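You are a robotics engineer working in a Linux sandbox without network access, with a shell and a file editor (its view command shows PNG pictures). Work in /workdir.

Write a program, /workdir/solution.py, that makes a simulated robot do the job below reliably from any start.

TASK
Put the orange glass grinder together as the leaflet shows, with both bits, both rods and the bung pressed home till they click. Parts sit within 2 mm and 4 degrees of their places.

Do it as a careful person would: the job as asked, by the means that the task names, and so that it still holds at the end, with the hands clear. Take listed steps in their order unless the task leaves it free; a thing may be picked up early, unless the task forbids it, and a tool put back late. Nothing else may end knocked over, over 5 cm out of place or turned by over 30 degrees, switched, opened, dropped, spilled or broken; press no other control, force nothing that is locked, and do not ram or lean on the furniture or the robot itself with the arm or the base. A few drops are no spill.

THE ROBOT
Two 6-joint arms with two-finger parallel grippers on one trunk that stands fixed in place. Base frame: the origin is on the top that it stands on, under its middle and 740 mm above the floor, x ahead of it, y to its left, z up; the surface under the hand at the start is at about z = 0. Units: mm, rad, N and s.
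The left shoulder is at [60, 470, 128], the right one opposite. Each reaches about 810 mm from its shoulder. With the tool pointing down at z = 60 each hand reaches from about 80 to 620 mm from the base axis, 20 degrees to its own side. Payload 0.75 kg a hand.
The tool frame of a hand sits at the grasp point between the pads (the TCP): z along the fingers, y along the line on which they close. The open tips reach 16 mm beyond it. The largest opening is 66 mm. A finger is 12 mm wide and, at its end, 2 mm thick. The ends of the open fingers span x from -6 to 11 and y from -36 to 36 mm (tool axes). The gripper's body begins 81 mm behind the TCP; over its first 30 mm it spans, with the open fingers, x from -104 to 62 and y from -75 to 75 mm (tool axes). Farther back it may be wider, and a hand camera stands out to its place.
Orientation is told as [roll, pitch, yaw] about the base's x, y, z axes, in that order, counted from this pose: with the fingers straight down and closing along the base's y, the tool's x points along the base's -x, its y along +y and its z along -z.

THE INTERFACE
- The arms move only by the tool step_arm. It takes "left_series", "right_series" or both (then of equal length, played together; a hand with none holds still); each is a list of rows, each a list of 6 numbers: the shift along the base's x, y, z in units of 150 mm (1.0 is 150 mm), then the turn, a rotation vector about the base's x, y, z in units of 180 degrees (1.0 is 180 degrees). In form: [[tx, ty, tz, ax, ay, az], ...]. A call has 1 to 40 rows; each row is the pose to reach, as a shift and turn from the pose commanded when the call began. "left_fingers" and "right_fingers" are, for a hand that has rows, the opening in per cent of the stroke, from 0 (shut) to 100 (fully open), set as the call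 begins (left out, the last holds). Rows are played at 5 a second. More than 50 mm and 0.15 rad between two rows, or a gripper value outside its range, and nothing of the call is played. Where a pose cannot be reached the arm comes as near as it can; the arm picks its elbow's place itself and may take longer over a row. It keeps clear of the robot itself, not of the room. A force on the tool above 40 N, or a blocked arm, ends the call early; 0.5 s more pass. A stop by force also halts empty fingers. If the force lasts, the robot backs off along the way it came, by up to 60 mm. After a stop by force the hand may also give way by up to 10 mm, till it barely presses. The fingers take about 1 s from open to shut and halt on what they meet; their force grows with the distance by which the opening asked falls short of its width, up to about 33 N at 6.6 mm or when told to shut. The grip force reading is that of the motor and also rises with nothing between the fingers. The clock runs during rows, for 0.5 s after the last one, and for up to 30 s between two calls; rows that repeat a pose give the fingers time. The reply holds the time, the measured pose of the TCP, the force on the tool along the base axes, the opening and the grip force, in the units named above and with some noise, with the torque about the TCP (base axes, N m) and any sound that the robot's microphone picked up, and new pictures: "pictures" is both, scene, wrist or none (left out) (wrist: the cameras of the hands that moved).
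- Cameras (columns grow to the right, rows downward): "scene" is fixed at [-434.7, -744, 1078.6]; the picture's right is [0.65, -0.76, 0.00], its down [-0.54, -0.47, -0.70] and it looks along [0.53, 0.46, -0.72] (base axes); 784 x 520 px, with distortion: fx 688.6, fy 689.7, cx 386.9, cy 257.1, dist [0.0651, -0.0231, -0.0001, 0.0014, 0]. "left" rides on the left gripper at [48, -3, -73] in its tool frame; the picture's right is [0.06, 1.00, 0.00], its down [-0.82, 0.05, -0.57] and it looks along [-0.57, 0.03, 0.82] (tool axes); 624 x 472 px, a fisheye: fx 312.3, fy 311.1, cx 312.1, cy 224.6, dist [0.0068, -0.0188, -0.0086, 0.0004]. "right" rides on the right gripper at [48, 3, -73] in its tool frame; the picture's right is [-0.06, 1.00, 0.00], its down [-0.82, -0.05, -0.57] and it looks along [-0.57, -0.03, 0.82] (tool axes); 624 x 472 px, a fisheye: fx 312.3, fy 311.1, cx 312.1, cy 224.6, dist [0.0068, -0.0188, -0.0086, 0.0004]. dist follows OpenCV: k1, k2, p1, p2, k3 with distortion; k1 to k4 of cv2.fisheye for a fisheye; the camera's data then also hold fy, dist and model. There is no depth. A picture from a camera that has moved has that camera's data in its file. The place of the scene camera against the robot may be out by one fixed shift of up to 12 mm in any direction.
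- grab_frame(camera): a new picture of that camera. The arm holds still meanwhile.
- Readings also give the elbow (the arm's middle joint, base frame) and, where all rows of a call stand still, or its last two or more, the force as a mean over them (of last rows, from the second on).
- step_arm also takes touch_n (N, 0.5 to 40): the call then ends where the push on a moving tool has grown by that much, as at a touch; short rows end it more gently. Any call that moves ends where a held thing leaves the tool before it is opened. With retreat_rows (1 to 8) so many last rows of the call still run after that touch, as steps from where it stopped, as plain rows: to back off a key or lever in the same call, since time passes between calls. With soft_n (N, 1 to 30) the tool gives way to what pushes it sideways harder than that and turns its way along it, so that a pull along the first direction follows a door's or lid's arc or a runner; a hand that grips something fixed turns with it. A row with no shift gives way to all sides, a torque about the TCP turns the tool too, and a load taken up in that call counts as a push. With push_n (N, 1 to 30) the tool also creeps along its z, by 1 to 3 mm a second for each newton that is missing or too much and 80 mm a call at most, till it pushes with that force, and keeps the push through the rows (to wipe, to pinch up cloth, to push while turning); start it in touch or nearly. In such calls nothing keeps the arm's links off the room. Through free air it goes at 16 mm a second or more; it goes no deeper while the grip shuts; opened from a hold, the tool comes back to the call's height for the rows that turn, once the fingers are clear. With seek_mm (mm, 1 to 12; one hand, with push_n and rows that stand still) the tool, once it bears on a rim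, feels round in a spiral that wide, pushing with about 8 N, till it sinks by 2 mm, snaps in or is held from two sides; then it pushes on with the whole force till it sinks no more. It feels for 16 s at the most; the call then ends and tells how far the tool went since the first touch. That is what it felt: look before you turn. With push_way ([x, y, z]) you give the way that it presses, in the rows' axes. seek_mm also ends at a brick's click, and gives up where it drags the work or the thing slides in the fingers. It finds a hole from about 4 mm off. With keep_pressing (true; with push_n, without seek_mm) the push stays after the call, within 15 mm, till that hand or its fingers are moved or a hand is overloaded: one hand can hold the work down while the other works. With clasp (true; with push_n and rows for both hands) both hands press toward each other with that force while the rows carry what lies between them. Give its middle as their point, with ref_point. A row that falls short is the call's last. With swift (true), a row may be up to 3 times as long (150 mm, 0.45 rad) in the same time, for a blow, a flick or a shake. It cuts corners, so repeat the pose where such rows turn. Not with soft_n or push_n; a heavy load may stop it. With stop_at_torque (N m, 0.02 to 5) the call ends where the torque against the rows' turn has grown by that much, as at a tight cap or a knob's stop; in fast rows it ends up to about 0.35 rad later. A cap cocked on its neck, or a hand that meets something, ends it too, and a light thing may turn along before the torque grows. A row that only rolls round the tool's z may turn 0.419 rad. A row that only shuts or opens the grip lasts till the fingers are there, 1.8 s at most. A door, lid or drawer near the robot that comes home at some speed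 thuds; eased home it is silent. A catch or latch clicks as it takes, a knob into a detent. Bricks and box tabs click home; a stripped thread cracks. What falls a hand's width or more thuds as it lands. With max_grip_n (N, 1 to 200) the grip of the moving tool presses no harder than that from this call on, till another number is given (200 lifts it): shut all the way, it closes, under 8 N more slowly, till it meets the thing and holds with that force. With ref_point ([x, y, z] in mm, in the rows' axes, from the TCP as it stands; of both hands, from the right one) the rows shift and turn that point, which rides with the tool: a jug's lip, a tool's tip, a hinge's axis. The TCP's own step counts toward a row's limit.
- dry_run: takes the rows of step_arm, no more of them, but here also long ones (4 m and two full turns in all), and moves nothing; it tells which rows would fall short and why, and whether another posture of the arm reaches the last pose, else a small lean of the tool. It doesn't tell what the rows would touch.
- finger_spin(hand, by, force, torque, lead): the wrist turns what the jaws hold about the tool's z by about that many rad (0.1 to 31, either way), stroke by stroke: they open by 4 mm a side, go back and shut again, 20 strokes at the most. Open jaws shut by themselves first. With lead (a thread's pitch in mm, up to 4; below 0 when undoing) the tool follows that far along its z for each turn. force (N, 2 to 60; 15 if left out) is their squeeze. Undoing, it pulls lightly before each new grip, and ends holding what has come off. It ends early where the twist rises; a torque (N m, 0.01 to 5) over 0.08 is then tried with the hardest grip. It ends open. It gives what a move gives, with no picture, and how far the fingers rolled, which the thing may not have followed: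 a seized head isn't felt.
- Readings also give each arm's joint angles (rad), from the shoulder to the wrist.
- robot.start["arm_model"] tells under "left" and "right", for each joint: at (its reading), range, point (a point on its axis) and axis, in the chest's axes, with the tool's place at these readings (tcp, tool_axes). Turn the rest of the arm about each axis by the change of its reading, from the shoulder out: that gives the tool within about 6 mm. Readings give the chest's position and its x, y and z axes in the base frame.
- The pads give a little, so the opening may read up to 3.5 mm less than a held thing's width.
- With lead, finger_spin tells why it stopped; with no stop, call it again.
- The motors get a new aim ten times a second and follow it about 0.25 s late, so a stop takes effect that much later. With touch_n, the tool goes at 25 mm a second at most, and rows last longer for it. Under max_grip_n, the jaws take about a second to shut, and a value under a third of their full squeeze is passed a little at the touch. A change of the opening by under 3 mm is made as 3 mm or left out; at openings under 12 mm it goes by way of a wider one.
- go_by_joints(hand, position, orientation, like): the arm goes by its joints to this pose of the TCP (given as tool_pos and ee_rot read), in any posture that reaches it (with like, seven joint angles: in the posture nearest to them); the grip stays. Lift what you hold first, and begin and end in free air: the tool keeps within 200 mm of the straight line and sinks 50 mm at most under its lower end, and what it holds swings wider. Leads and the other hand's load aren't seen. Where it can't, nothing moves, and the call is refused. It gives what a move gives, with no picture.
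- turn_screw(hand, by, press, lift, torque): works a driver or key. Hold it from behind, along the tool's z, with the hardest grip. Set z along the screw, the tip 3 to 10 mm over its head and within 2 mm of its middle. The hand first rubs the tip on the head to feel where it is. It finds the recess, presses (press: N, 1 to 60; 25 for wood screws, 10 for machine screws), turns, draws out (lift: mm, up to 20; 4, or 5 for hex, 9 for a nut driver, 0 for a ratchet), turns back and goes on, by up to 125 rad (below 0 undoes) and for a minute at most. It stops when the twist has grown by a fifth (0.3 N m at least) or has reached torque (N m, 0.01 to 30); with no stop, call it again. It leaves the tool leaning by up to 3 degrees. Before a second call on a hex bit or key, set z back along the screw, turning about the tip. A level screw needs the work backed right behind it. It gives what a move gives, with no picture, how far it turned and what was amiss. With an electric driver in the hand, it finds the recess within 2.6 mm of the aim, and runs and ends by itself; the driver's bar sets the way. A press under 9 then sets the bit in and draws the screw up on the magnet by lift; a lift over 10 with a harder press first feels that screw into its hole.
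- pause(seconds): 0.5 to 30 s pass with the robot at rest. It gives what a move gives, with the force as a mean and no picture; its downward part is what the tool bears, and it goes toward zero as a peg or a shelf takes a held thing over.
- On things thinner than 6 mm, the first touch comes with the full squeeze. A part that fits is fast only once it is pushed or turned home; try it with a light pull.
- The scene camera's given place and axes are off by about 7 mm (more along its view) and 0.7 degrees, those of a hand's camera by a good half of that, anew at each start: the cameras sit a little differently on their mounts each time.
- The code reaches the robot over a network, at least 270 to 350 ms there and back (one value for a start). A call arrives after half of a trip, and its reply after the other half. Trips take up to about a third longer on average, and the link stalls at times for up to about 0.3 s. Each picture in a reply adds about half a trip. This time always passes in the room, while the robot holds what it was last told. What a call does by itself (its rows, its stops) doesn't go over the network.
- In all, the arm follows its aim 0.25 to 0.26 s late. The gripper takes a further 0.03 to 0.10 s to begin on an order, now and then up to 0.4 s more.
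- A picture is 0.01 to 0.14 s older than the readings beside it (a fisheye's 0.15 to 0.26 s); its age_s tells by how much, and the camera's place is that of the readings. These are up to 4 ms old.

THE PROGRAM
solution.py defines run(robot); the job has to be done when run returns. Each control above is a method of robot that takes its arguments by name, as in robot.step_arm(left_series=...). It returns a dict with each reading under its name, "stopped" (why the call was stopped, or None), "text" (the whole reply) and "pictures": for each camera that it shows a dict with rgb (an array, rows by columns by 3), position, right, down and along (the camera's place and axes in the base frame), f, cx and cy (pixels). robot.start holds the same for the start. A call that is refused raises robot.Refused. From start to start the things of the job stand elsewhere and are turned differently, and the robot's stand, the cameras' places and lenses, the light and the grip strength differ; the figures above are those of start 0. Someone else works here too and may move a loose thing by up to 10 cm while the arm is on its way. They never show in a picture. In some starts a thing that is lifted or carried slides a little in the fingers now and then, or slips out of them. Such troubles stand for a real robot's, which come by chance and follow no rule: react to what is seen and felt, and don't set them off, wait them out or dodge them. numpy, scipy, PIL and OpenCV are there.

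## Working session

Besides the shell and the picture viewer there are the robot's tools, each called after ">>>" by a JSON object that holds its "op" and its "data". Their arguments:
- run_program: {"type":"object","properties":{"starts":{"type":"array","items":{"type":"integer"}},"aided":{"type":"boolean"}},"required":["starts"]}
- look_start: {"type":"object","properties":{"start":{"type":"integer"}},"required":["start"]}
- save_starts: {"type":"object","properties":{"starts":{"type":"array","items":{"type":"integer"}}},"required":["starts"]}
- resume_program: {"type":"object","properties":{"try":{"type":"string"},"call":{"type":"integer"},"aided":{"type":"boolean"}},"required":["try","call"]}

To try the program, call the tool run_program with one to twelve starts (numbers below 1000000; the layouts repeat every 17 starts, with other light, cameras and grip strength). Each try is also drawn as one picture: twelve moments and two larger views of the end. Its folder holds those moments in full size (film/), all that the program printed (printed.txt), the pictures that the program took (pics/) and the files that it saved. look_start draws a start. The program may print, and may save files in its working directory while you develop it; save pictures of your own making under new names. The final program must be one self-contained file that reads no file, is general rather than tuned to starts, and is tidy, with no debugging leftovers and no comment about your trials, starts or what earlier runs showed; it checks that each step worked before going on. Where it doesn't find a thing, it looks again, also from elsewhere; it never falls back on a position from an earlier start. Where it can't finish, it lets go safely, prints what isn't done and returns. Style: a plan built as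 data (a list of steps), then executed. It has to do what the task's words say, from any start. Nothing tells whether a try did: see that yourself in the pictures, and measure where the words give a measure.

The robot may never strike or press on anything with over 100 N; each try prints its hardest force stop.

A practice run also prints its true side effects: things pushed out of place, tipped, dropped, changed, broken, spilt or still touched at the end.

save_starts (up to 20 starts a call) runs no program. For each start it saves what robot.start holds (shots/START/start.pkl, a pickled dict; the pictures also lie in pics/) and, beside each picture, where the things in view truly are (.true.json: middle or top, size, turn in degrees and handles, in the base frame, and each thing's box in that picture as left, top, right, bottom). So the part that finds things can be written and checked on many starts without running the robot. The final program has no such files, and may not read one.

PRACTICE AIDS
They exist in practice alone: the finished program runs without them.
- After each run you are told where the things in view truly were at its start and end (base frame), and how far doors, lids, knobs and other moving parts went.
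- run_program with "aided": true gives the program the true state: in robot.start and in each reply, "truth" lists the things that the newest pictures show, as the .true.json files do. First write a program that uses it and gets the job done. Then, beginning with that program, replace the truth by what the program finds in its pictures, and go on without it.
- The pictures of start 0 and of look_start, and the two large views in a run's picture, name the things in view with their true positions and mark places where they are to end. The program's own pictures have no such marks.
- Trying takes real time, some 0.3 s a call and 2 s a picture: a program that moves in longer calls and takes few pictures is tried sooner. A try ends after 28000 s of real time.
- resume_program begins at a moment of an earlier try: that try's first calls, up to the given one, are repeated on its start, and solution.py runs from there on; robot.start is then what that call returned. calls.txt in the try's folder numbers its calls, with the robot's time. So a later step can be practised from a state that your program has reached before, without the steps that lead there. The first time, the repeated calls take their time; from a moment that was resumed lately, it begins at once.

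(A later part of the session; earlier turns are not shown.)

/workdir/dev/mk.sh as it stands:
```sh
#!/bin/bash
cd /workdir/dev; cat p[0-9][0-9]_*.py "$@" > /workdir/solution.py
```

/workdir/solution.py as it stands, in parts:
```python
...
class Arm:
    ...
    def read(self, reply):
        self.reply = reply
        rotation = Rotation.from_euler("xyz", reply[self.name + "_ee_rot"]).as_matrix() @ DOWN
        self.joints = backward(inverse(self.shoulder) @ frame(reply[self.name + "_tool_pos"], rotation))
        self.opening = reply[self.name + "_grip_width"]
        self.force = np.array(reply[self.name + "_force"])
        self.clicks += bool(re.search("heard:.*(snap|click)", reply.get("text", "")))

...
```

```bash
cd /workdir/dev && cat p55_view.py p15_parts.py
```

```text
# ------------------------------------------------------------------ finding things in a picture

STILL = spread(0.1, 0.1, 0.15, 0.05, 0.05, 0.05)


class Sight:
    """How a thing expected at some pose, with that covariance, shows in a picture.

    Colours narrow down a vague pose before the edges are fitted. A thing that rides on another,
    or in a hand, mirrors what is near it; so its edges count for more than its colours.
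    """

    def __init__(self, view, shape, T, covariance, others, parent=None):
        picture, self.fit, self.score, self.support, self.merit = view.picture, None, 0.0, 0.0, 0.0
        patch = Patch(picture, shape, T, others)
        self.distance = np.linalg.norm(apply(T, np.mean(shape.bounds, 0)))
        reach = np.ptp(shape.bounds, axis=0).max() / 2
        vague = np.sqrt(np.trace(covariance[:3, :3]) + reach ** 2 * np.trace(covariance[3:, 3:])) / self.distance > 0.016
        vague &= parent is None
        if vague and len(patch.points) > 30:
            patch = Patch(picture, shape, patch.search(covariance), others)
            patch = Patch(picture, shape, patch.search(covariance / 16, 4), others)
        _, self.agreement, self.share = patch.rate()
        if not vague or self.share > 0.1 and self.agreement > 0.25:
            self.fit = Fit(picture, shape, patch.pose, covariance, others, view.up, parent is None, 3.0 if vague else None)
            self.score, self.support = self.fit.score, self.fit.support
            self.merit = self.support - 0.3 * self.fit.outline.weight.sum()
            _, self.agreement, self.share = Patch(picture, shape, self.fit.pose, others).rate()
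        pixels = np.median(np.ptp(shape.bounds, axis=0)) * picture.focal[0] / self.distance
        self.agreement = min(1.0, self.agreement * (1 + 6 / pixels))  # blur dulls the colours of what looks small
        self.worth = self.score * self.agreement
        self.good = self.support > 6 and self.score > 0.38 and self.agreement > 0.4 and self.worth > 0.24
        self.good |= not vague and self.support > 10 and self.score > (0.34 if parent in HANDS else 0.52)


class View:
    """A picture of a hand's camera, held against the belief."""

    def __init__(self, belief, hand, picture):
        self.belief, self.hand, self.picture, self.camera = belief, hand, picture, hand + " camera"
        self.up = belief.where(self.camera)[2, :3]

    def bodies(self, but=()):
        """The known things, as the camera should see them."""
        things = [(KINDS[name].shape, self.belief.where(name, self.camera)) for name in self.belief.things() if name not in but]
        return things + [(FIXED, inverse(self.belief.where(self.camera)))]

    def shows(self, name):
        """The share of the thing that should be in view."""
        return Patch(self.picture, KINDS[name].shape, self.belief.where(name, self.camera), self.bodies([name])).rate()[2]

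    def sight(self, name, slack=0, start=np.zeros(6)):
        T, covariance = nudge(self.belief.where(name, self.camera), start), self.belief.doubt(name, self.camera)
        return Sight(self, KINDS[name].shape, T, covariance + self.blur(name) + slack, self.bodies([name]), self.belief.parent[name])

    def blur(self, name):
        """What a fit is off by, beyond its own noise."""
        kind = KINDS[name]
        far = np.linalg.norm(apply(self.belief.where(name, self.camera), kind.middle)) / 100
        mm, degrees = 0.05 + 0.08 * far, 0.05 + 5 * far / kind.size.max()
        return spread(mm, mm, mm, degrees, degrees, degrees)

    def learn(self, name, sight, limit=60):
        """Takes a sight into the belief, unless it is poor or at odds with it."""
        if not sight.good:
            return False
        measured = (name, self.camera, sight.fit.pose, sight.fit.info, sight.fit.pull, self.blur(name))
        sight.surprise = self.belief.surprise(*measured)
        if sight.surprise < limit:
            self.belief.observe(*measured)
        return sight.surprise < limit

    def blobs(self, kind, but):
        """Rays to spots of the thing's colours that nothing known accounts for, with the height of what lies under them."""
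        picture, eye = self.picture, self.belief.where(self.camera)
        mask = (np.max([picture.likeness(c) for c in kind.colours], 0) > 0.5) & (picture.clear > 0)
        v, u = (2 * i for i in np.nonzero(mask[::2, ::2]))
        rays = picture.rays(np.c_[u, v])
        down = rays @ eye[:3, :3].T
        ground = eye[:3, 3] - down * (eye[2, 3] / np.minimum(down[:, 2:], -1e-3))
        depth, _, colour = cast_all(self.bodies(but), rays, -3.0)
        alike = [NAMES.index(c) for c in kind.colours]
        keep = (np.abs(ground[:, :2] - (300, 0)) < (480, 700)).all(1) & ~np.isin(colour, alike)
        if "leaflet" in self.belief.things() and "leaflet" not in but:
            keep &= np.isinf(cast_all([(KINDS["leaflet"].shape, self.belief.where("leaflet", self.camera))], rays, -6.0)[0])
        mask = np.zeros((mask.shape[0] // 2 + 1, mask.shape[1] // 2 + 1), np.uint8)
        mask[v[keep] // 2, u[keep] // 2] = 1
        count, labels = cv2.connectedComponents(cv2.dilate(mask, np.ones((3, 3), np.uint8)))
        label, table, found = labels[v // 2, u // 2] * keep, picture.likeness("table")[::2, ::2] > 0.4, []
        for i in np.flatnonzero(np.bincount(label, minlength=count)[1:] > 2) + 1:
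            ray, under = unit(rays[label == i].mean(0)), np.median(depth[label == i])
            slope = -(eye[2, :3] @ ray)
            height = max(0, eye[2, 3] - slope * under)
            area = np.sum(label == i) * (2 * (eye[2, 3] - height) / slope / picture.focal[0]) ** 2
            blob = (labels == i).astype(np.uint8)[:table.shape[0], :table.shape[1]]
            ring = (cv2.dilate(blob, np.ones((5, 5), np.uint8)) > blob) & (picture.clear[::2, ::2] > 0)
            ratio = area / np.prod(np.sort(kind.size)[1:])
            if slope > 0.35 and 0.03 < ratio < 4 and (height > 0 or table[ring].sum() > 0.3 * ring.sum()):
                found.append((abs(np.log(ratio / 0.7)), ray, height))
        return [blob[1:] for blob in sorted(found, key=lambda blob: blob[0])[:4]]

    def attempt(self, shape, guess, covariance, but):
        self.belief.place("guess", guess, None, covariance)
        T, doubt = self.belief.where("guess", self.camera), self.belief.doubt("guess", self.camera)
        sight = Sight(self, shape, T, doubt + STILL, self.bodies(but))
        sight.guess, sight.covariance = guess, covariance
        return sight

    def guesses(self, kind, shape, rest, ray, height, others):
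        """Poses in which the thing would rest so with its middle near that ray, the likeliest first."""
        eye, rated = self.belief.where(self.camera), []
        same = kind.repeats if abs(rest[2, 2]) > 0.99 else 1
        for yaw in np.arange(0, 360 / same, 22.5 if kind.size.max() > 100 else 30) if same else [0]:
            T = frame((0, 0, height), turn(EZ * yaw * DEG)) @ rest
            middle, way = apply(T, kind.middle), eye[:3, :3] @ ray
            T = frame(eye[:3, 3] + way * (middle[2] - eye[2, 3]) / way[2] - middle) @ T
            patch = Patch(self.picture, shape, inverse(eye) @ T, others)
            if kind.size.max() < 100 and len(patch.points) > 30:
                patch = Patch(self.picture, shape, patch.search(lying(T, 5, 10), 3), others)
            rated.append((patch.rate()[0], eye @ patch.pose))
        return [T for _, T in sorted(rated, key=lambda pair: -pair[0])]

    def examine(self, name, ray, height, but):
        """The best sight of the thing on that ray; things mostly stand upright."""
        kind, others, sights = KINDS[name], self.bodies(but), []
        load = {rider: self.belief.where(rider, name)[:3, 3] for rider in self.belief.riders(name)}
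        load = ON_STAND if name == "stand" and name not in self.belief.things() else load
        shape, mm = kind.shape.loaded([(KINDS[rider].shape, shift) for rider, shift in load.items()]), 0.15 * kind.size.max()
        for rest in kind.rests:
            for T in self.guesses(kind, shape, rest, ray, height, others)[:2]:
                sights.append(self.attempt(shape, T, lying(T, mm, 14, height > 0), but))
                sights[-1].worth *= 1 if rest is kind.rests[0] else 0.9
        best, tested = max(sights, key=lambda sight: sight.worth), None
        while best.fit and kind.repeats == 1 and best is not tested and len(sights) < 11:
            found, tested = level(self.belief.where(self.camera) @ best.fit.pose, best.guess), best
            for quarter in range(1, 4) if kind.size[0] / kind.size[1] < 1.2 else [2]:
                T = found @ frame(rotation=turn(EZ * quarter * np.pi / 2))
                sights.append(self.attempt(shape, T, lying(T, 0.3 * mm, 3, height > 0), but))
            best = max(sights, key=lambda sight: sight.worth)
        return best

    def leaflet(self):
        """Sights of the leaflet, for which each orange picture on white is taken as its view from above."""
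        picture, eye = self.picture, self.belief.where(self.camera)
        paper = cv2.blur(picture.likeness("white") * picture.clear, (51, 51)) > 0.3
        printed = cv2.blur(picture.likeness("orange") * picture.clear * paper, (9, 9)) > 0.12
        _, _, boxes, _ = cv2.connectedComponentsWithStats(printed.astype(np.uint8))
        T = frame(rotation=turn(-EZ * np.pi / 2)) @ KINDS["leaflet"].rests[0]
        panel, sights = apply(T, (102, 0, 44)), []
        for box in sorted(boxes[1:], key=lambda box: -box[2] * box[3])[:8]:
            way = eye[:3, :3] @ picture.rays(box[:2] + box[2:4] / 2)
            if min(box[2:4]) > 22 and way[2] < -0.3:
                guess = frame(eye[:3, 3] + way * (panel[2] - eye[2, 3]) / way[2] - panel) @ T
                A = riding(frame((-102, 0, -44)))
                sights.append(self.attempt(KINDS["leaflet"].shape, guess, A @ lying(T, 8, 8) @ A.T + spread(1, 1, 1, 1, 0.3, 0.3), ["leaflet"]))
        return [sight for sight in sights if sight.support > 16]

    def find(self, name):
        """Looks all over the picture for the thing, and tells whether it was found."""
        kind, but = KINDS[name], [name] + self.belief.riders(name)
        sights = self.leaflet() if name == "leaflet" else []
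        for ray, height in [] if name == "leaflet" else self.blobs(kind, but):
            sight = self.examine(name, ray, height, but)
            rivals = [n for n in KINDS if n != name and KINDS[n].colours is kind.colours is YELLOWS]
            if sight.good and all(self.examine(n, ray, height, but).worth < sight.worth for n in rivals):
                sights.append(sight)
        sights = [s for s in sights if s.good and s.worth > 0.28 and s.score > 0.44 and (name == "leaflet" or s.share > 0.6 and s.distance < 620)]
        if not sights:
            return False
        best = max(sights, key=lambda sight: sight.worth)
        T = level(self.belief.where(self.camera) @ best.fit.pose, best.guess)
        for rider, shift in ON_STAND.items() if name == "stand" and name not in self.belief.things() else ():
            self.belief.place(rider, frame(shift), name, spread(0.6, 0.6, 0.3, 1.5, 1.5, 0.5))
        self.belief.place(name, T, None, best.covariance + lying(T, 60, 30) - lying(T, 0, 0))
        if not kind.repeats:  # a round thing's own turn means nothing, so it is kept from wandering
            self.belief.observe(name, None, T, np.diag([0, 0, 0, 0, 0, 1e6]))
        return self.learn(name, best, np.inf)

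    def slacks(self, name):
        """Covariances of how the thing may have moved unseen, a little and a lot; in the fingers it mostly slides down."""
        belief, parent = self.belief, self.belief.parent[name]
        if parent is None:
            return [lying(belief.where(name), 4, 4)]
        if name in belief.seated:
            return [belief.PLAY / 4]
        if parent not in HANDS:
            return [spread(1.5, 1.5, 1.5, 2, 2, 2), spread(4, 4, 4, 5, 5, 5)]
        A, down = riding(inverse(PAD) @ belief.pose[name]), np.r_[belief.where(parent)[2, :3] * (1, 0, 1), 0, 0, 0]
        return [A @ (spread(mm, 0.3, mm, 0.7, degrees, 0.7) + 16 * np.outer(down, down)) @ A.T for mm, degrees in ((1, 2), (3, 7))]

    def follow(self, name, least):
        """Learns from the thing if at least that share should be in view, and if it is about where it was."""
        belief = self.belief
        T = belief.where(name, self.camera)
        if np.linalg.norm(T[:3, 3]) > 550 or self.shows(name) < least:
            return False
        first = self.sight(name)
        if first.score > 0.62 and belief.parent[name] not in HANDS and self.learn(name, first):
            return True
        for slack in self.slacks(name):
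            rated = []
            for start in np.zeros((1, 6)) if first.good else np.vstack([np.zeros(6), *[sign * main_ways(slack) for sign in (1, -1)]]):
                sight = self.sight(name, slack, start)
                moved = offset(T, sight.fit.pose) if sight.fit else start
                rated.append((sight.merit - 0.4 * moved @ np.linalg.solve(slack + self.blur(name), moved), sight))
            merit, second = max(rated, key=lambda pair: pair[0])
            if merit < first.merit + 1.5 + 0.03 * first.support and self.learn(name, first, 30):
                return True
            if second.good and second.score > 0.45:
                belief.loosen(name, slack)
                return self.learn(name, second)
        return False


def main_ways(covariance):
    """The three largest moves that the covariance makes likely."""
    scale = np.array([1, 1, 1, 30, 30, 30])
    sizes, ways = np.linalg.eigh(covariance * np.outer(scale, scale))
    return (1.5 * ways * np.sqrt(np.abs(sizes))).T[3:] / scale


def lying(T, mm, degrees, askew=False):
    """Covariance of a thing at T that may be shifted and turned on a level top."""
    A = riding(frame(rotation=T[:3, :3]))
    return A @ (spread(mm, mm, 3, 6, 6, degrees) if askew else spread(mm, mm, 0.2, 0.15, 0.15, degrees)) @ A.T


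def level(T, like):
    """The pose nearest to T that rests as `like` does."""
    R = T[:3, :3] @ like[:3, :3].T
    return frame((*T[:2, 3], like[2, 3]), turn(EZ * np.arctan2(R[1, 0] - R[0, 1], R[0, 0] + R[1, 1])) @ like[:3, :3])


# ------------------------------------------------------------------ the things of the job

TOP, STAND_TOP = 72.0, 18.0  # heights of the motor base's top and of the stand
LEDGE, PLATE = 19.0, 6.6  # height of the pan's ledges, thickness of the grid
SHAFT, SOCKET_X, SOCKET_Y = (0, 5), 60, 78


def base_shape():
    s = Shape(4.0)
    s.box((-84.7, 84.7), (-94.8, 94.8), (5, TOP), "orange", foot=0.3)
    for k in (1, -1):
        s.box((k * 69, k * 75.8), (-30, 0), (TOP, TOP + 5.9), "orange", foot=0.5)
        s.box((-15, 15), (k * 69 - 15, k * 75.8 - 15), (TOP, TOP + 5.9), "orange", foot=0.5)
        s.hole(k * SOCKET_X, SOCKET_Y, 5.65, TOP)
    s.post(*SHAFT, 5.95, (TOP, TOP + 21.5), "steel", foot=0.5)
    s.post(*SHAFT, 4, (TOP, TOP + 52.5), "steel", trust=0.3, side=1)
    return s


def pan_shape():
    s = Shape(3.0)
    s.box((-67.9, 67.9), (-67.9, 67.9), (0, 3.6), "black", trust=0, foot=0.3)
    for k in (1, -1):
        s.box((k * 65.15, k * 67.9), (-67.9, 67.9), (0, 25.3), "black")
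        s.box((-67.9, 67.9), (k * 65.15, k * 67.9), (0, 25.3), "black")
        s.box((k * 59.3, k * 65.15), (-65.15, 65.15), (3.6, LEDGE - 0.5), "black", foot=0.5)
        s.line((-65, k * 65.15, 3.6), (65, k * 65.15, 3.6), 0.5)
    s.post(0, 20, 9.4, (3.6, 16), "black", foot=0.5)
    s.hole(0, 20, 7.1, 16)
    return s


def grid_shape():
    s = Shape(3.0)
    s.box((-64.2, 64.2), (-64.2, 9.4), (0, PLATE), "white", foot=0.3)
    s.box((-64.2, 64.2), (44.6, 64.2), (0, PLATE), "white", foot=0.3)
    for k in (1, -1):
        s.box((k * 10.6, k * 64.2), (9.4, 30.4), (0, PLATE), "white", foot=0.3)
        s.box((k * 13.6, k * 64.2), (30.4, 44.6), (0, PLATE), "white", foot=0.3)
        s.box((k * 59.6, k * 62.8), (-44.8, 44.8), (PLATE, 22.5), "white")
    s.hole(36, -40, 5.95, PLATE)
    for i, j in itertools.product(range(-6, 7), repeat=2):
        if not (abs(i) <= 1 <= j <= 5 or abs(i) == 2 and 3 <= j <= 5 or 3 <= i <= 5 and -5 <= j <= -4):
            s.spot(9 * i, 9 * j, PLATE + 0.18, 2.95, 0.5)
    return s


def sponge_shape():
    s = Shape(1.5)
    s.box((-12, 12), (-5.2, 5.2), (0, 46), "yellow", trust=0.5, foot=0.5)
    s.box((-13, 13), (-6.5, 6.5), (1.5, 44.5), "yellow", foot=1)
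    return s


def bung_shape():
    s = Shape(1.5)
    s.post(0, 0, 4.2, (0, 1.2), "red", trust=0, foot=0.3)
    s.post(0, 0, 5.4, (1.2, 7), "red", trust=0, foot=0.5, side=0.5)
    s.post(0, 0, 11, (7, 17.4), "red", foot=1)
    s.post(0, 0, 9.7, (17.4, 19), "red", trust=0.5, side=0)
    return s


def large_bit_shape():
    s = Shape(1.5)
    s.post(0, 0, 9.45, (0, 2), "olive", trust=0.3, foot=1, side=1)
    s.post(0, 0, 9.45, (2, 16.8), "grit")
    s.post(0, 0, 9.45, (16.8, 21.98), "olive", trust=0, side=1)
    s.hole(0, 0, 9.45, 21.98, "brass")
    s.hole(0, 0, 4.3, 22)
    return s


def small_bit_shape():
    s = Shape(1.5)
    s.post(0, 0, 7.05, (0, 14), "olive", trust=0, foot=1, side=1)
    s.hole(0, 0, 7.05, 14, "brass")
    s.post(0, 0, 2.9, (15.9, 28.6), "grit", foot=0.5)
    return s


def rod_shape():
    s = Shape(1.5)
    s.post(0, 0, 5, (1.5, 14), "steel", trust=0, foot=0.3, side=1)
    s.post(0, 0, 3.5, (0, 1.5), "steel", trust=0, foot=0.3)
    s.post(0, 0, 7.95, (14, 24), "black", foot=1)
    s.post(0, 0, 4.97, (24, 71.5), "steel", trust=0, foot=0.5, side=1)
    s.post(0, 0, 3.3, (71.5, 75), "steel", trust=0.5, side=0)
    return s


def shield_shape():
    s = Shape(2.0)
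    for k in (1, -1):
        s.post(k * SOCKET_X, 0, 8.8, (0, 32), "black", foot=1)
        s.hole(k * SOCKET_X, 0, 5.6, 32, trust=0.3)
    s.box((-51.9, 51.9), (-2.5, 2.5), (95, 102), "black", foot=1)
    s.panes.append(np.array([-52, -2, 0, 52, 2, 96]))
    return s


def stand_shape():
    s = Shape(3.0)
    s.box((-169.6, 169.6), (-29.8, 29.8), (0, STAND_TOP - 0.4), "wood", foot=0.3)
    for x in (40, 90, 140):
        s.hole(x, 0, 5.9, STAND_TOP - 0.3)
    for x in (-140, -20):
        s.post(x, 0, 4.5, (STAND_TOP, 32), "wood", trust=0.3)
    return s


def leaflet_shape():
    """The sheet and its prop, in the axes of the leaning sheet."""
    s = Shape(8.0)
    s.box((-210, 210), (-0.5, 0), (0, 297), "white", trust=0)
    s.line((-210, -0.5, 0), (210, -0.5, 0))
    for x in (-210, 210):
        s.line((x, -0.5, 0), (x, -0.5, 110))
    s.box((71.5, 132), (-0.6, -0.5), (10.5, 77.5), "orange", trust=1, foot=1)
    s.box((78, 126), (-0.7, -0.6), (14, 62), "grey", trust=0)
    s.panes.append(np.array([-210, 0, -90, 210, 170, 297]))
    return s


def fixed_shape():
    """The robot's mast and the feet of its arms."""
    s = Shape(50)
    s.post(0, 0, 60, (0, 70), "black", trust=0)
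    s.post(0, 0, 40, (0, 1000), "black", trust=0)
    for side in (1, -1):
        s.post(60, side * 470, 115, (0, 30), "black", trust=0)
        s.post(60, side * 470, 86, (0, 190), "black", trust=0)
    return s


def resting(shape, axis, angle):
    """The pose in which the shape lies on a level top when tipped by that many degrees."""
    R = turn(axis * angle * DEG)
    return frame((0, 0, -min(shape.points @ R[2])), R)


class Kind:
    """What is known of a thing: its shape, its telling colours, how often it repeats round its
    axis (0 if round), and the ways in which it can lie besides standing upright."""

    def __init__(self, shape, colours, repeats, tipped=(), upright=np.eye(4)):
        self.shape, self.colours, self.repeats = shape, colours, repeats
        self.rests = [upright] + [resting(shape, axis, angle) for axis, angle in tipped]
        self.middle, self.size = np.mean(shape.bounds, 0), np.ptp(shape.bounds, axis=0)


YELLOWS = ["yellow", "brass", "olive"]
ROD = Kind(rod_shape(), ["steel", "black"], 0, [(EX, 93.5)])
KINDS = {
    "base": Kind(base_shape(), ["orange"], 1),
    "stand": Kind(stand_shape(), ["wood"], 1),
    "pan": Kind(pan_shape(), ["black"], 1),
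    "grid": Kind(grid_shape(), ["white"], 1),
    "leaflet": Kind(leaflet_shape(), ["white"], 1, upright=frame((0, 0, 10), turn(-31 * DEG * EX))),
    "shield": Kind(shield_shape(), ["black"], 2, [(EX, 94)]),
    "sponge": Kind(sponge_shape(), YELLOWS, 2, [(EX, 90), (EY, 90)]),
    "large bit": Kind(large_bit_shape(), YELLOWS, 0, [(EX, 90), (EX, 180)]),
    "small bit": Kind(small_bit_shape(), YELLOWS, 0, [(EX, 90)]),
    "bung": Kind(bung_shape(), ["red"], 0, [(EX, 46), (EX, 90), (EX, 180)]),
    "first rod": ROD,
    "second rod": ROD,
}
ON_STAND = {"first rod": (90, 0, 4), "second rod": (40, 0, 4), "shield": (-80, 0, STAND_TOP)}
FIXED = fixed_shape()
```

```bash
cd /workdir/dev && ./mk.sh x_log.py && python3 -c "import ast;ast.parse(open('/workdir/solution.py').read())" && wc /workdir/solution.py
```

```text
  2012  12869 101957 /workdir/solution.py
```

>>> {"op": "run_program", "data": {"starts": [0,1,3,4,5,7,8], "aided": true}}

```text
start 0: the program ran to its end; ended at 1387 s after 705 calls; force stops 1, the hardest at 42 N; side effects: none; picture: runs/020_start0/film.png
truly, at the start (base frame, mm): grinder motor base middle [259.0, -94.0, 63.0], turned -96.0 degrees; grinder water pan middle [176.0, 179.0, 13.0], turned 2.0 degrees; grinder work grid middle [166.0, -284.0, 12.0], turned 79.0 degrees; wick sponge middle [285.0, -490.0, 23.0], turned 141.0 degrees; splash shield middle [429.0, 251.0, 69.0], turned -90.0 degrees; large grinding bit middle [225.0, -410.0, 11.0], turned 141.0 degrees; small grinding bit middle [273.0, -271.0, 15.0], turned -64.0 degrees; filler bung middle [366.0, -235.0, 10.0], turned -137.0 degrees; shield rod middle [430.0, 131.0, 42.0], turned -90.0 degrees; shield rod middle [430.0, 81.0, 42.0], turned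 -90.0 degrees; grinder leaflet middle [548.0, -292.0, 133.0], turned -95.0 degrees; draining stand middle [429.0, 171.0, 16.0], turned -90.0 degrees
truly, at the end (base frame, mm): grinder motor base middle [260.0, -94.0, 63.0], turned -96.0 degrees; grinder water pan middle [245.0, -92.0, 85.0], turned -96.0 degrees; grinder work grid middle [244.0, -91.0, 103.0], turned -96.0 degrees; wick sponge middle [281.0, -95.0, 99.0], turned 84.0 degrees; splash shield middle [338.0, -101.0, 133.0], turned -96.0 degrees; large grinding bit middle [265.0, -94.0, 105.0], turned -163.0 degrees; small grinding bit middle [265.0, -94.0, 132.0], turned -178.0 degrees; filler bung middle [201.0, -123.0, 101.0], turned -108.0 degrees; shield rod middle [343.0, -42.0, 96.0], turned 151.0 degrees; shield rod middle [331.0, -161.0, 96.0], turned -124.0 degrees; grinder leaflet middle [548.0, -292.0, 133.0], turned -95.0 degrees
[349] small bit: it didn't go in
[389] small bit: it went askew
[393] small bit: the right arm can't go straight there
[452] small bit: it went askew
[479] small bit: it went askew
[618] second rod: it didn't go in
[705] the grinder is put together

start 1: the program ran to its end; ended at 1073 s after 550 calls; force stops 0; side effects: none; picture: runs/020_start1/film.png
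truly, at the start (base frame, mm): grinder motor base middle [244.0, -48.0, 63.0], turned -155.0 degrees; grinder water pan middle [117.0, 228.0, 13.0], turned -27.0 degrees; grinder work grid middle [111.0, -276.0, 12.0], turned 76.0 degrees; wick sponge middle [277.0, -201.0, 23.0], turned 143.0 degrees; splash shield middle [352.0, 343.0, 69.0], turned -71.0 degrees; large grinding bit middle [274.0, -390.0, 11.0], turned -95.0 degrees; small grinding bit middle [387.0, -225.0, 15.0], turned -29.0 degrees; filler bung middle [397.0, -46.0, 10.0], turned 143.0 degrees; shield rod middle [391.0, 229.0, 42.0], turned -71.0 degrees; shield rod middle [407.0, 182.0, 42.0], turned -71.0 degrees; draining stand middle [378.0, 267.0, 16.0], turned -71.0 degrees; grinder leaflet middle [569.0, -228.0, 133.0], turned -78.0 degrees
truly, at the end (base frame, mm): grinder motor base middle [244.0, -48.0, 63.0], turned -155.0 degrees; grinder water pan middle [238.0, -35.0, 85.0], turned -155.0 degrees; grinder work grid middle [238.0, -36.0, 103.0], turned -155.0 degrees; wick sponge middle [254.0, -70.0, 99.0], turned -155.0 degrees; splash shield middle [276.0, -118.0, 133.0], turned -155.0 degrees; large grinding bit middle [246.0, -52.0, 105.0], turned 2.0 degrees; small grinding bit middle [246.0, -53.0, 131.0], turned 47.0 degrees; filler bung middle [189.0, -14.0, 101.0], turned 124.0 degrees; shield rod middle [331.0, -94.0, 96.0], turned -154.0 degrees; shield rod middle [222.0, -144.0, 96.0], turned -129.0 degrees; draining stand middle [377.0, 270.0, 16.0], turned -71.0 degrees; grinder leaflet middle [569.0, -228.0, 133.0], turned -78.0 degrees
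[23] pan: lost sight of it on the way down
[550] the grinder is put together

start 3: the program ran to its end; ended at 1093 s after 534 calls; force stops 0; side effects: none; picture: runs/020_start3/film.png
truly, at the start (base frame, mm): grinder motor base middle [171.0, -6.0, 63.0], turned 173.0 degrees; grinder water pan middle [208.0, 193.0, 13.0], turned 90.0 degrees; grinder work grid middle [258.0, -251.0, 12.0], turned -114.0 degrees; wick sponge middle [63.0, -240.0, 23.0], turned -165.0 degrees; splash shield middle [390.0, 317.0, 69.0], turned -91.0 degrees; large grinding bit middle [206.0, -418.0, 11.0], turned 91.0 degrees; small grinding bit middle [135.0, -176.0, 15.0], turned 34.0 degrees; filler bung middle [436.0, 185.0, 11.0], turned 87.0 degrees; shield rod middle [389.0, 197.0, 42.0], turned -91.0 degrees; shield rod middle [389.0, 147.0, 42.0], turned -91.0 degrees; grinder leaflet middle [519.0, -232.0, 133.0], turned -91.0 degrees; draining stand middle [389.0, 237.0, 16.0], turned -91.0 degrees
truly, at the end (base frame, mm): grinder motor base middle [171.0, -6.0, 63.0], turned 173.0 degrees; grinder water pan middle [174.0, 9.0, 85.0], turned 172.0 degrees; grinder work grid middle [174.0, 8.0, 103.0], turned 172.0 degrees; wick sponge middle [170.0, -29.0, 99.0], turned 172.0 degrees; splash shield middle [162.0, -83.0, 133.0], turned 172.0 degrees; large grinding bit middle [171.0, -11.0, 105.0], turned 149.0 degrees; small grinding bit middle [171.0, -11.0, 131.0], turned 24.0 degrees; filler bung middle [144.0, 52.0, 101.0], turned -130.0 degrees; shield rod middle [221.0, -91.0, 96.0], turned -159.0 degrees; shield rod middle [102.0, -75.0, 96.0], turned 159.0 degrees; grinder leaflet middle [519.0, -232.0, 133.0], turned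 -91.0 degrees; draining stand middle [385.0, 239.0, 16.0], turned -91.0 degrees
[534] the grinder is put together

start 4: the program ran to its end; ended at 1195 s after 625 calls; force stops 0; side effects: none; picture: runs/020_start4/film.png
truly, at the start (base frame, mm): grinder motor base middle [315.0, -50.0, 63.0], turned -90.0 degrees; grinder water pan middle [148.0, 245.0, 13.0], turned 124.0 degrees; grinder work grid middle [56.0, -153.0, 12.0], turned 39.0 degrees; wick sponge middle [305.0, -191.0, 23.0], turned -154.0 degrees; splash shield middle [499.0, 311.0, 69.0], turned -75.0 degrees; large grinding bit middle [437.0, -308.0, 11.0], turned 71.0 degrees; small grinding bit middle [234.0, -249.0, 15.0], turned -123.0 degrees; filler bung middle [229.0, 74.0, 10.0], turned -65.0 degrees; shield rod middle [529.0, 195.0, 42.0], turned -75.0 degrees; shield rod middle [541.0, 146.0, 42.0], turned -75.0 degrees; grinder leaflet middle [597.0, -214.0, 133.0], turned -93.0 degrees; draining stand middle [519.0, 233.0, 16.0], turned -75.0 degrees
truly, at the end (base frame, mm): grinder motor base middle [315.0, -50.0, 63.0], turned -90.0 degrees; grinder water pan middle [301.0, -51.0, 85.0], turned -90.0 degrees; grinder work grid middle [301.0, -52.0, 103.0], turned -90.0 degrees; wick sponge middle [338.0, -51.0, 99.0], turned 91.0 degrees; splash shield middle [393.0, -50.0, 133.0], turned -90.0 degrees; large grinding bit middle [320.0, -50.0, 105.0], turned 25.0 degrees; small grinding bit middle [320.0, -51.0, 131.0], turned 175.0 degrees; filler bung middle [261.0, -88.0, 101.0], turned -42.0 degrees; shield rod middle [393.0, 10.0, 96.0], turned -137.0 degrees; shield rod middle [393.0, -110.0, 96.0], turned 104.0 degrees; draining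 stand middle [515.0, 234.0, 16.0], turned -76.0 degrees
[426] first rod: it didn't go in
[457] first rod: it didn't go in
[625] the grinder is put together

start 5: the program ran to its end; ended at 1121 s after 583 calls; force stops 0; side effects: none; picture: runs/020_start5/film.png
truly, at the start (base frame, mm): grinder motor base middle [191.0, -59.0, 63.0], turned -79.0 degrees; grinder water pan middle [137.0, 271.0, 13.0], turned -174.0 degrees; grinder work grid middle [199.0, -271.0, 12.0], turned -76.0 degrees; wick sponge middle [350.0, -232.0, 23.0], turned 84.0 degrees; splash shield middle [381.0, 346.0, 69.0], turned -109.0 degrees; large grinding bit middle [174.0, -392.0, 11.0], turned -74.0 degrees; small grinding bit middle [321.0, -285.0, 15.0], turned 98.0 degrees; filler bung middle [123.0, 90.0, 10.0], turned -45.0 degrees; shield rod middle [341.0, 233.0, 42.0], turned -109.0 degrees; shield rod middle [324.0, 185.0, 42.0], turned -109.0 degrees; grinder leaflet middle [517.0, -269.0, 133.0], turned -97.0 degrees; draining stand middle [354.0, 270.0, 16.0], turned -109.0 degrees
truly, at the end (base frame, mm): grinder motor base middle [191.0, -59.0, 63.0], turned -79.0 degrees; grinder water pan middle [176.0, -62.0, 85.0], turned -79.0 degrees; grinder work grid middle [176.0, -63.0, 103.0], turned -79.0 degrees; wick sponge middle [212.0, -56.0, 99.0], turned 101.0 degrees; splash shield middle [268.0, -44.0, 133.0], turned -79.0 degrees; large grinding bit middle [196.0, -58.0, 105.0], turned 78.0 degrees; small grinding bit middle [197.0, -58.0, 131.0], turned 76.0 degrees; filler bung middle [143.0, -105.0, 101.0], turned -67.0 degrees; shield rod middle [257.0, 15.0, 96.0], turned -159.0 degrees; shield rod middle [279.0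, -103.0, 96.0], turned 156.0 degrees; draining stand middle [351.0, 273.0, 16.0], turned -110.0 degrees; grinder leaflet middle [517.0, -269.0, 133.0], turned -97.0 degrees
[437] first rod: it went askew
[583] the grinder is put together

start 7: the program ran to its end; ended at 1429 s after 740 calls; force stops 0; side effects: none; picture: runs/020_start7/film.png
truly, at the start (base frame, mm): grinder motor base middle [291.0, -43.0, 63.0], turned -95.0 degrees; grinder water pan middle [170.0, 274.0, 13.0], turned -129.0 degrees; grinder work grid middle [199.0, -241.0, 12.0], turned -43.0 degrees; wick sponge middle [263.0, -438.0, 23.0], turned -38.0 degrees; splash shield middle [432.0, 329.0, 69.0], turned -81.0 degrees; small grinding bit middle [218.0, -418.0, 15.0], turned -119.0 degrees; filler bung middle [458.0, 41.0, 10.0], turned 0.0 degrees; shield rod middle [450.0, 210.0, 42.0], turned -81.0 degrees; shield rod middle [457.0, 161.0, 42.0], turned -81.0 degrees; draining stand middle [444.0, 250.0, 16.0], turned -81.0 degrees; grinder leaflet middle [611.0, -89.0, 133.0], turned -90.0 degrees
truly, at the end (base frame, mm): grinder motor base middle [292.0, -43.0, 63.0], turned -94.0 degrees; grinder water pan middle [277.0, -41.0, 85.0], turned -95.0 degrees; grinder work grid middle [276.0, -41.0, 103.0], turned -96.0 degrees; wick sponge middle [313.0, -44.0, 99.0], turned -95.0 degrees; splash shield middle [370.0, -48.0, 133.0], turned -94.0 degrees; large grinding bit middle [297.0, -43.0, 105.0], turned 154.0 degrees; small grinding bit middle [297.0, -43.0, 131.0], turned 42.0 degrees; filler bung middle [233.0, -73.0, 101.0], turned -37.0 degrees; shield rod middle [374.0, 11.0, 96.0], turned -140.0 degrees; shield rod middle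 [365.0, -108.0, 96.0], turned 173.0 degrees; draining stand middle [441.0, 252.0, 16.0], turned -81.0 degrees
[139] grid: stopped in row 6 (right hand): the held thing left the tool; the commanded pose is now the measured one
[640] shield: it didn't go in
[693] shield: it didn't go in
[740] the grinder is put together

start 8: the program ran to its end; ended at 1311 s after 682 calls; force stops 0; side effects: none; picture: runs/020_start8/film.png
truly, at the start (base frame, mm): grinder motor base middle [398.0, 32.0, 63.0], turned 98.0 degrees; grinder water pan middle [126.0, 191.0, 13.0], turned -42.0 degrees; grinder work grid middle [247.0, -233.0, 12.0], turned 176.0 degrees; wick sponge middle [408.0, -338.0, 23.0], turned -93.0 degrees; splash shield middle [451.0, 451.0, 69.0], turned -86.0 degrees; large grinding bit middle [158.0, -92.0, 11.0], turned -19.0 degrees; small grinding bit middle [264.0, -84.0, 15.0], turned 25.0 degrees; filler bung middle [262.0, 1.0, 10.0], turned -127.0 degrees; shield rod middle [459.0, 332.0, 42.0], turned -86.0 degrees; shield rod middle [463.0, 282.0, 42.0], turned -86.0 degrees; draining stand middle [457.0, 372.0, 16.0], turned -86.0 degrees; grinder leaflet middle [652.0, 22.0, 133.0], turned -87.0 degrees
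truly, at the end (base frame, mm): grinder motor base middle [398.0, 32.0, 63.0], turned 98.0 degrees; grinder water pan middle [413.0, 34.0, 85.0], turned 97.0 degrees; grinder work grid middle [412.0, 33.0, 103.0], turned 97.0 degrees; wick sponge middle [375.0, 28.0, 99.0], turned 97.0 degrees; splash shield middle [321.0, 22.0, 133.0], turned -82.0 degrees; large grinding bit middle [393.0, 32.0, 105.0], turned 74.0 degrees; small grinding bit middle [394.0, 32.0, 131.0], turned 76.0 degrees; filler bung middle [447.0, 74.0, 101.0], turned -129.0 degrees; shield rod middle [330.0, -38.0, 96.0], turned -166.0 degrees; shield rod middle [312.0, 80.0, 96.0], turned -131.0 degrees; draining stand middle [454.0, 372.0, 16.0], turned -87.0 degrees
[346] sponge: it didn't go in
[682] the grinder is put together
```

>>> {"op": "run_program", "data": {"starts": [9,10,11,12,13,14,16], "aided": true}}

```text
start 9: the program ran to its end; ended at 1104 s after 598 calls; force stops 0; side effects: none; picture: runs/021_start9/film.png
truly, at the start (base frame, mm): grinder motor base middle [343.0, -50.0, 63.0], turned -83.0 degrees; grinder water pan middle [229.0, 180.0, 13.0], turned -39.0 degrees; grinder work grid middle [281.0, -254.0, 12.0], turned -76.0 degrees; wick sponge middle [472.0, -182.0, 23.0], turned 41.0 degrees; splash shield middle [432.0, 352.0, 69.0], turned -92.0 degrees; large grinding bit middle [226.0, -361.0, 11.0], turned -9.0 degrees; small grinding bit middle [119.0, -243.0, 15.0], turned -85.0 degrees; filler bung middle [368.0, 389.0, 10.0], turned -51.0 degrees; shield rod middle [428.0, 232.0, 42.0], turned -92.0 degrees; shield rod middle [426.0, 182.0, 42.0], turned -92.0 degrees; draining stand middle [429.0, 272.0, 16.0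], turned -92.0 degrees; grinder leaflet middle [654.0, -215.0, 133.0], turned -90.0 degrees
truly, at the end (base frame, mm): grinder motor base middle [343.0, -50.0, 63.0], turned -83.0 degrees; grinder water pan middle [328.0, -52.0, 85.0], turned -82.0 degrees; grinder work grid middle [327.0, -52.0, 103.0], turned -82.0 degrees; wick sponge middle [364.0, -47.0, 99.0], turned 98.0 degrees; splash shield middle [421.0, -41.0, 133.0], turned -83.0 degrees; large grinding bit middle [348.0, -50.0, 105.0], turned 29.0 degrees; small grinding bit middle [348.0, -51.0, 131.0], turned -104.0 degrees; filler bung middle [292.0, -93.0, 101.0], turned -141.0 degrees; shield rod middle [413.0, 19.0, 96.0], turned -129.0 degrees; shield rod middle [427.0, -101.0, 96.0], turned 49.0 degrees; draining stand middle [428.0, 273.0, 16.0], turned -92.0 degrees
[408] first rod: it didn't go in
[598] the grinder is put together

start 10: the program ran to its end; ended at 1369 s after 671 calls; force stops 1, the hardest at 42 N; side effects: none; picture: runs/021_start10/film.png
truly, at the start (base frame, mm): grinder motor base middle [260.0, -42.0, 63.0], turned -20.0 degrees; grinder water pan middle [160.0, 191.0, 13.0], turned 35.0 degrees; grinder work grid middle [214.0, -266.0, 12.0], turned 16.0 degrees; wick sponge middle [70.0, -316.0, 23.0], turned -84.0 degrees; splash shield middle [394.0, 350.0, 69.0], turned -100.0 degrees; large grinding bit middle [304.0, -456.0, 11.0], turned 119.0 degrees; small grinding bit middle [359.0, -269.0, 15.0], turned 83.0 degrees; filler bung middle [469.0, 298.0, 10.0], turned 17.0 degrees; shield rod middle [372.0, 232.0, 42.0], turned -100.0 degrees; shield rod middle [364.0, 182.0, 42.0], turned -100.0 degrees; draining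 stand middle [380.0, 271.0, 16.0], turned -100.0 degrees; grinder leaflet middle [608.0, -200.0, 133.0], turned -83.0 degrees
truly, at the end (base frame, mm): grinder motor base middle [260.0, -42.0, 63.0], turned -20.0 degrees; grinder water pan middle [254.0, -56.0, 85.0], turned -18.0 degrees; grinder work grid middle [255.0, -57.0, 103.0], turned -18.0 degrees; wick sponge middle [266.0, -21.0, 99.0], turned 162.0 degrees; splash shield middle [286.0, 31.0, 133.0], turned -20.0 degrees; large grinding bit middle [261.0, -37.0, 105.0], turned -133.0 degrees; small grinding bit middle [261.0, -37.0, 131.0], turned 137.0 degrees; filler bung middle [277.0, -106.0, 101.0], turned 82.0 degrees; shield rod middle [231.0, 52.0, 96.0], turned 173.0 degrees; shield rod middle [343.0, 10.0, 96.0], turned -126.0 degrees; draining stand middle [376.0, 272.0, 16.0], turned -101.0 degrees
[408] small bit: it didn't go in
[577] second rod: it didn't go in
[671] the grinder is put together

start 11: the program ran to its end; ended at 975 s after 524 calls; force stops 0; side effects: none; picture: runs/021_start11/film.png
truly, at the start (base frame, mm): grinder motor base middle [230.0, 59.0, 63.0], turned 155.0 degrees; grinder water pan middle [237.0, 284.0, 13.0], turned -175.0 degrees; grinder work grid middle [80.0, -262.0, 12.0], turned 60.0 degrees; wick sponge middle [484.0, -18.0, 23.0], turned -121.0 degrees; splash shield middle [427.0, 433.0, 69.0], turned -70.0 degrees; large grinding bit middle [407.0, -297.0, 11.0], turned 97.0 degrees; small grinding bit middle [126.0, -129.0, 15.0], turned 147.0 degrees; filler bung middle [407.0, -68.0, 10.0], turned -130.0 degrees; shield rod middle [469.0, 321.0, 42.0], turned -70.0 degrees; shield rod middle [486.0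, 274.0, 42.0], turned -70.0 degrees; draining stand middle [455.0, 358.0, 16.0], turned -70.0 degrees
truly, at the end (base frame, mm): grinder motor base middle [230.0, 59.0, 63.0], turned 155.0 degrees; grinder water pan middle [236.0, 72.0, 85.0], turned 155.0 degrees; grinder work grid middle [236.0, 71.0, 103.0], turned 155.0 degrees; wick sponge middle [221.0, 37.0, 99.0], turned 155.0 degrees; splash shield middle [196.0, -12.0, 133.0], turned -25.0 degrees; large grinding bit middle [228.0, 54.0, 105.0], turned 133.0 degrees; small grinding bit middle [228.0, 54.0, 131.0], turned 132.0 degrees; filler bung middle [220.0, 122.0, 101.0], turned -121.0 degrees; shield rod middle [251.0, -37.0, 96.0], turned -146.0 degrees; shield rod middle [143.0, 13.0, 96.0], turned -146.0 degrees; draining stand middle [453.0, 359.0, 16.0], turned -70.0 degrees
[88] grid: lost sight of it on the way down
[524] the grinder is put together

start 12: the program ran to its end; ended at 959 s after 493 calls; force stops 0; side effects: none; picture: runs/021_start12/film.png
truly, at the start (base frame, mm): grinder motor base middle [173.0, 2.0, 63.0], turned -91.0 degrees; grinder water pan middle [88.0, 250.0, 13.0], turned 98.0 degrees; grinder work grid middle [225.0, -198.0, 12.0], turned -45.0 degrees; wick sponge middle [38.0, -117.0, 23.0], turned 122.0 degrees; splash shield middle [339.0, 214.0, 69.0], turned -95.0 degrees; large grinding bit middle [70.0, -274.0, 11.0], turned 7.0 degrees; small grinding bit middle [384.0, -351.0, 15.0], turned -146.0 degrees; filler bung middle [235.0, 355.0, 10.0], turned 10.0 degrees; shield rod middle [329.0, 95.0, 42.0], turned -95.0 degrees; shield rod middle [325.0, 45.0, 42.0], turned -95.0 degrees; draining stand middle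 [332.0, 135.0, 16.0], turned -95.0 degrees; grinder leaflet middle [537.0, -109.0, 133.0], turned -96.0 degrees
truly, at the end (base frame, mm): grinder motor base middle [173.0, 2.0, 63.0], turned -91.0 degrees; grinder water pan middle [157.0, 2.0, 85.0], turned -91.0 degrees; grinder work grid middle [156.0, 2.0, 103.0], turned -91.0 degrees; wick sponge middle [194.0, 2.0, 99.0], turned -90.0 degrees; splash shield middle [251.0, 1.0, 133.0], turned -91.0 degrees; large grinding bit middle [178.0, 2.0, 105.0], turned -158.0 degrees; small grinding bit middle [178.0, 2.0, 131.0], turned -174.0 degrees; filler bung middle [116.0, -33.0, 101.0], turned -51.0 degrees; shield rod middle [252.0, 61.0, 96.0], turned -78.0 degrees; shield rod middle [249.0, -59.0, 96.0], turned -92.0 degrees
[22] pan: lost sight of it on the way down
[493] the grinder is put together

start 13: the program ran to its end; ended at 909 s after 411 calls; force stops 0; side effects: none; picture: runs/021_start13/film.png
truly, at the start (base frame, mm): grinder motor base middle [177.0, 54.0, 63.0], turned -85.0 degrees; grinder water pan middle [-28.0, 287.0, 13.0], turned -95.0 degrees; grinder work grid middle [226.0, -200.0, 12.0], turned -133.0 degrees; wick sponge middle [48.0, -170.0, 23.0], turned -157.0 degrees; splash shield middle [285.0, 459.0, 69.0], turned -87.0 degrees; large grinding bit middle [269.0, -374.0, 11.0], turned 51.0 degrees; small grinding bit middle [-7.0, -254.0, 15.0], turned 35.0 degrees; filler bung middle [218.0, 232.0, 10.0], turned 175.0 degrees; shield rod middle [291.0, 339.0, 42.0], turned -87.0 degrees; shield rod middle [294.0, 289.0, 42.0], turned -87.0 degrees; draining stand middle [289.0, 379.0, 16.0], turned -87.0 degrees
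truly, at the end (base frame, mm): grinder motor base middle [177.0, 54.0, 63.0], turned -85.0 degrees; grinder water pan middle [161.0, 53.0, 85.0], turned -85.0 degrees; grinder work grid middle [161.0, 54.0, 103.0], turned -85.0 degrees; wick sponge middle [198.0, 58.0, 99.0], turned 95.0 degrees; splash shield middle [285.0, 459.0, 69.0], turned -87.0 degrees; large grinding bit middle [182.0, 55.0, 105.0], turned 74.0 degrees; small grinding bit middle [-7.0, -254.0, 15.0], turned 35.0 degrees; filler bung middle [124.0, 15.0, 101.0], turned 36.0 degrees; shield rod middle [291.0, 339.0, 42.0], turned -87.0 degrees; shield rod middle [294.0, 289.0, 42.0], turned -87.0 degrees; draining stand middle [289.0, 379.0, 16.0], turned -87.0 degrees
[112] not found: small bit
[411] not done: small bit, first rod, second rod, shield

start 14: the program ran to its end; ended at 1430 s after 727 calls; force stops 0; side effects: none; picture: runs/021_start14/film.png
truly, at the start (base frame, mm): grinder motor base middle [282.0, 36.0, 63.0], turned -100.0 degrees; grinder water pan middle [99.0, 258.0, 13.0], turned 132.0 degrees; grinder work grid middle [255.0, -193.0, 12.0], turned -78.0 degrees; wick sponge middle [420.0, -314.0, 23.0], turned -176.0 degrees; splash shield middle [351.0, 408.0, 69.0], turned -92.0 degrees; large grinding bit middle [42.0, -126.0, 11.0], turned -40.0 degrees; small grinding bit middle [336.0, -371.0, 15.0], turned -47.0 degrees; filler bung middle [429.0, 410.0, 10.0], turned 86.0 degrees; shield rod middle [347.0, 288.0, 42.0], turned -92.0 degrees; shield rod middle [345.0, 238.0, 42.0], turned -92.0 degrees; draining stand middle [348.0, 328.0, 16.0], turned -92.0 degrees; grinder leaflet middle [558.0, -28.0, 133.0], turned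 -88.0 degrees
truly, at the end (base frame, mm): grinder motor base middle [282.0, 35.0, 63.0], turned -100.0 degrees; grinder water pan middle [268.0, 39.0, 85.0], turned -100.0 degrees; grinder work grid middle [268.0, 39.0, 103.0], turned -100.0 degrees; wick sponge middle [304.0, 33.0, 99.0], turned 80.0 degrees; splash shield middle [359.0, 23.0, 133.0], turned -100.0 degrees; large grinding bit middle [287.0, 35.0, 105.0], turned 102.0 degrees; small grinding bit middle [288.0, 34.0, 132.0], turned -113.0 degrees; filler bung middle [222.0, 10.0, 101.0], turned 149.0 degrees; shield rod middle [369.0, 81.0, 96.0], turned -145.0 degrees; shield rod middle [349.0, -37.0, 96.0], turned -146.0 degrees; draining stand middle [345.0, 329.0, 16.0], turned -93.0 degrees
[95] grid: lost sight of it on the way down
[252] sponge: it went askew
[320] sponge: it went askew
[360] sponge: it didn't go in
[429] sponge: it went askew
[727] the grinder is put together

start 16: the program ran to its end; ended at 969 s after 427 calls; force stops 0; side effects: none; picture: runs/021_start16/film.png
truly, at the start (base frame, mm): grinder motor base middle [210.0, -46.0, 63.0], turned -86.0 degrees; grinder water pan middle [68.0, 167.0, 13.0], turned 51.0 degrees; grinder work grid middle [361.0, -231.0, 12.0], turned 97.0 degrees; wick sponge middle [171.0, -342.0, 23.0], turned 57.0 degrees; splash shield middle [311.0, 338.0, 69.0], turned -83.0 degrees; large grinding bit middle [116.0, -202.0, 11.0], turned 89.0 degrees; small grinding bit middle [112.0, -329.0, 15.0], turned 137.0 degrees; filler bung middle [394.0, 41.0, 10.0], turned 101.0 degrees; shield rod middle [327.0, 219.0, 42.0], turned -83.0 degrees; shield rod middle [333.0, 169.0, 42.0], turned -83.0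 degrees; grinder leaflet middle [547.0, -155.0, 133.0], turned -89.0 degrees; draining stand middle [322.0, 258.0, 16.0], turned -83.0 degrees
truly, at the end (base frame, mm): grinder motor base middle [210.0, -46.0, 63.0], turned -86.0 degrees; grinder water pan middle [196.0, -46.0, 85.0], turned -86.0 degrees; grinder work grid middle [196.0, -45.0, 103.0], turned -86.0 degrees; wick sponge middle [234.0, -42.0, 99.0], turned -86.0 degrees; splash shield middle [311.0, 338.0, 69.0], turned -83.0 degrees; large grinding bit middle [215.0, -45.0, 105.0], turned 73.0 degrees; small grinding bit middle [112.0, -329.0, 15.0], turned 137.0 degrees; filler bung middle [159.0, -84.0, 101.0], turned 132.0 degrees; shield rod middle [327.0, 219.0, 42.0], turned -83.0 degrees; shield rod middle [333.0, 169.0, 42.0], turned -83.0 degrees; draining stand middle [322.0, 258.0, 16.0], turned -83.0 degrees
[112] not found: small bit
[216] grid: lost sight of it on the way down
[427] not done: small bit, first rod, second rod, shield
```

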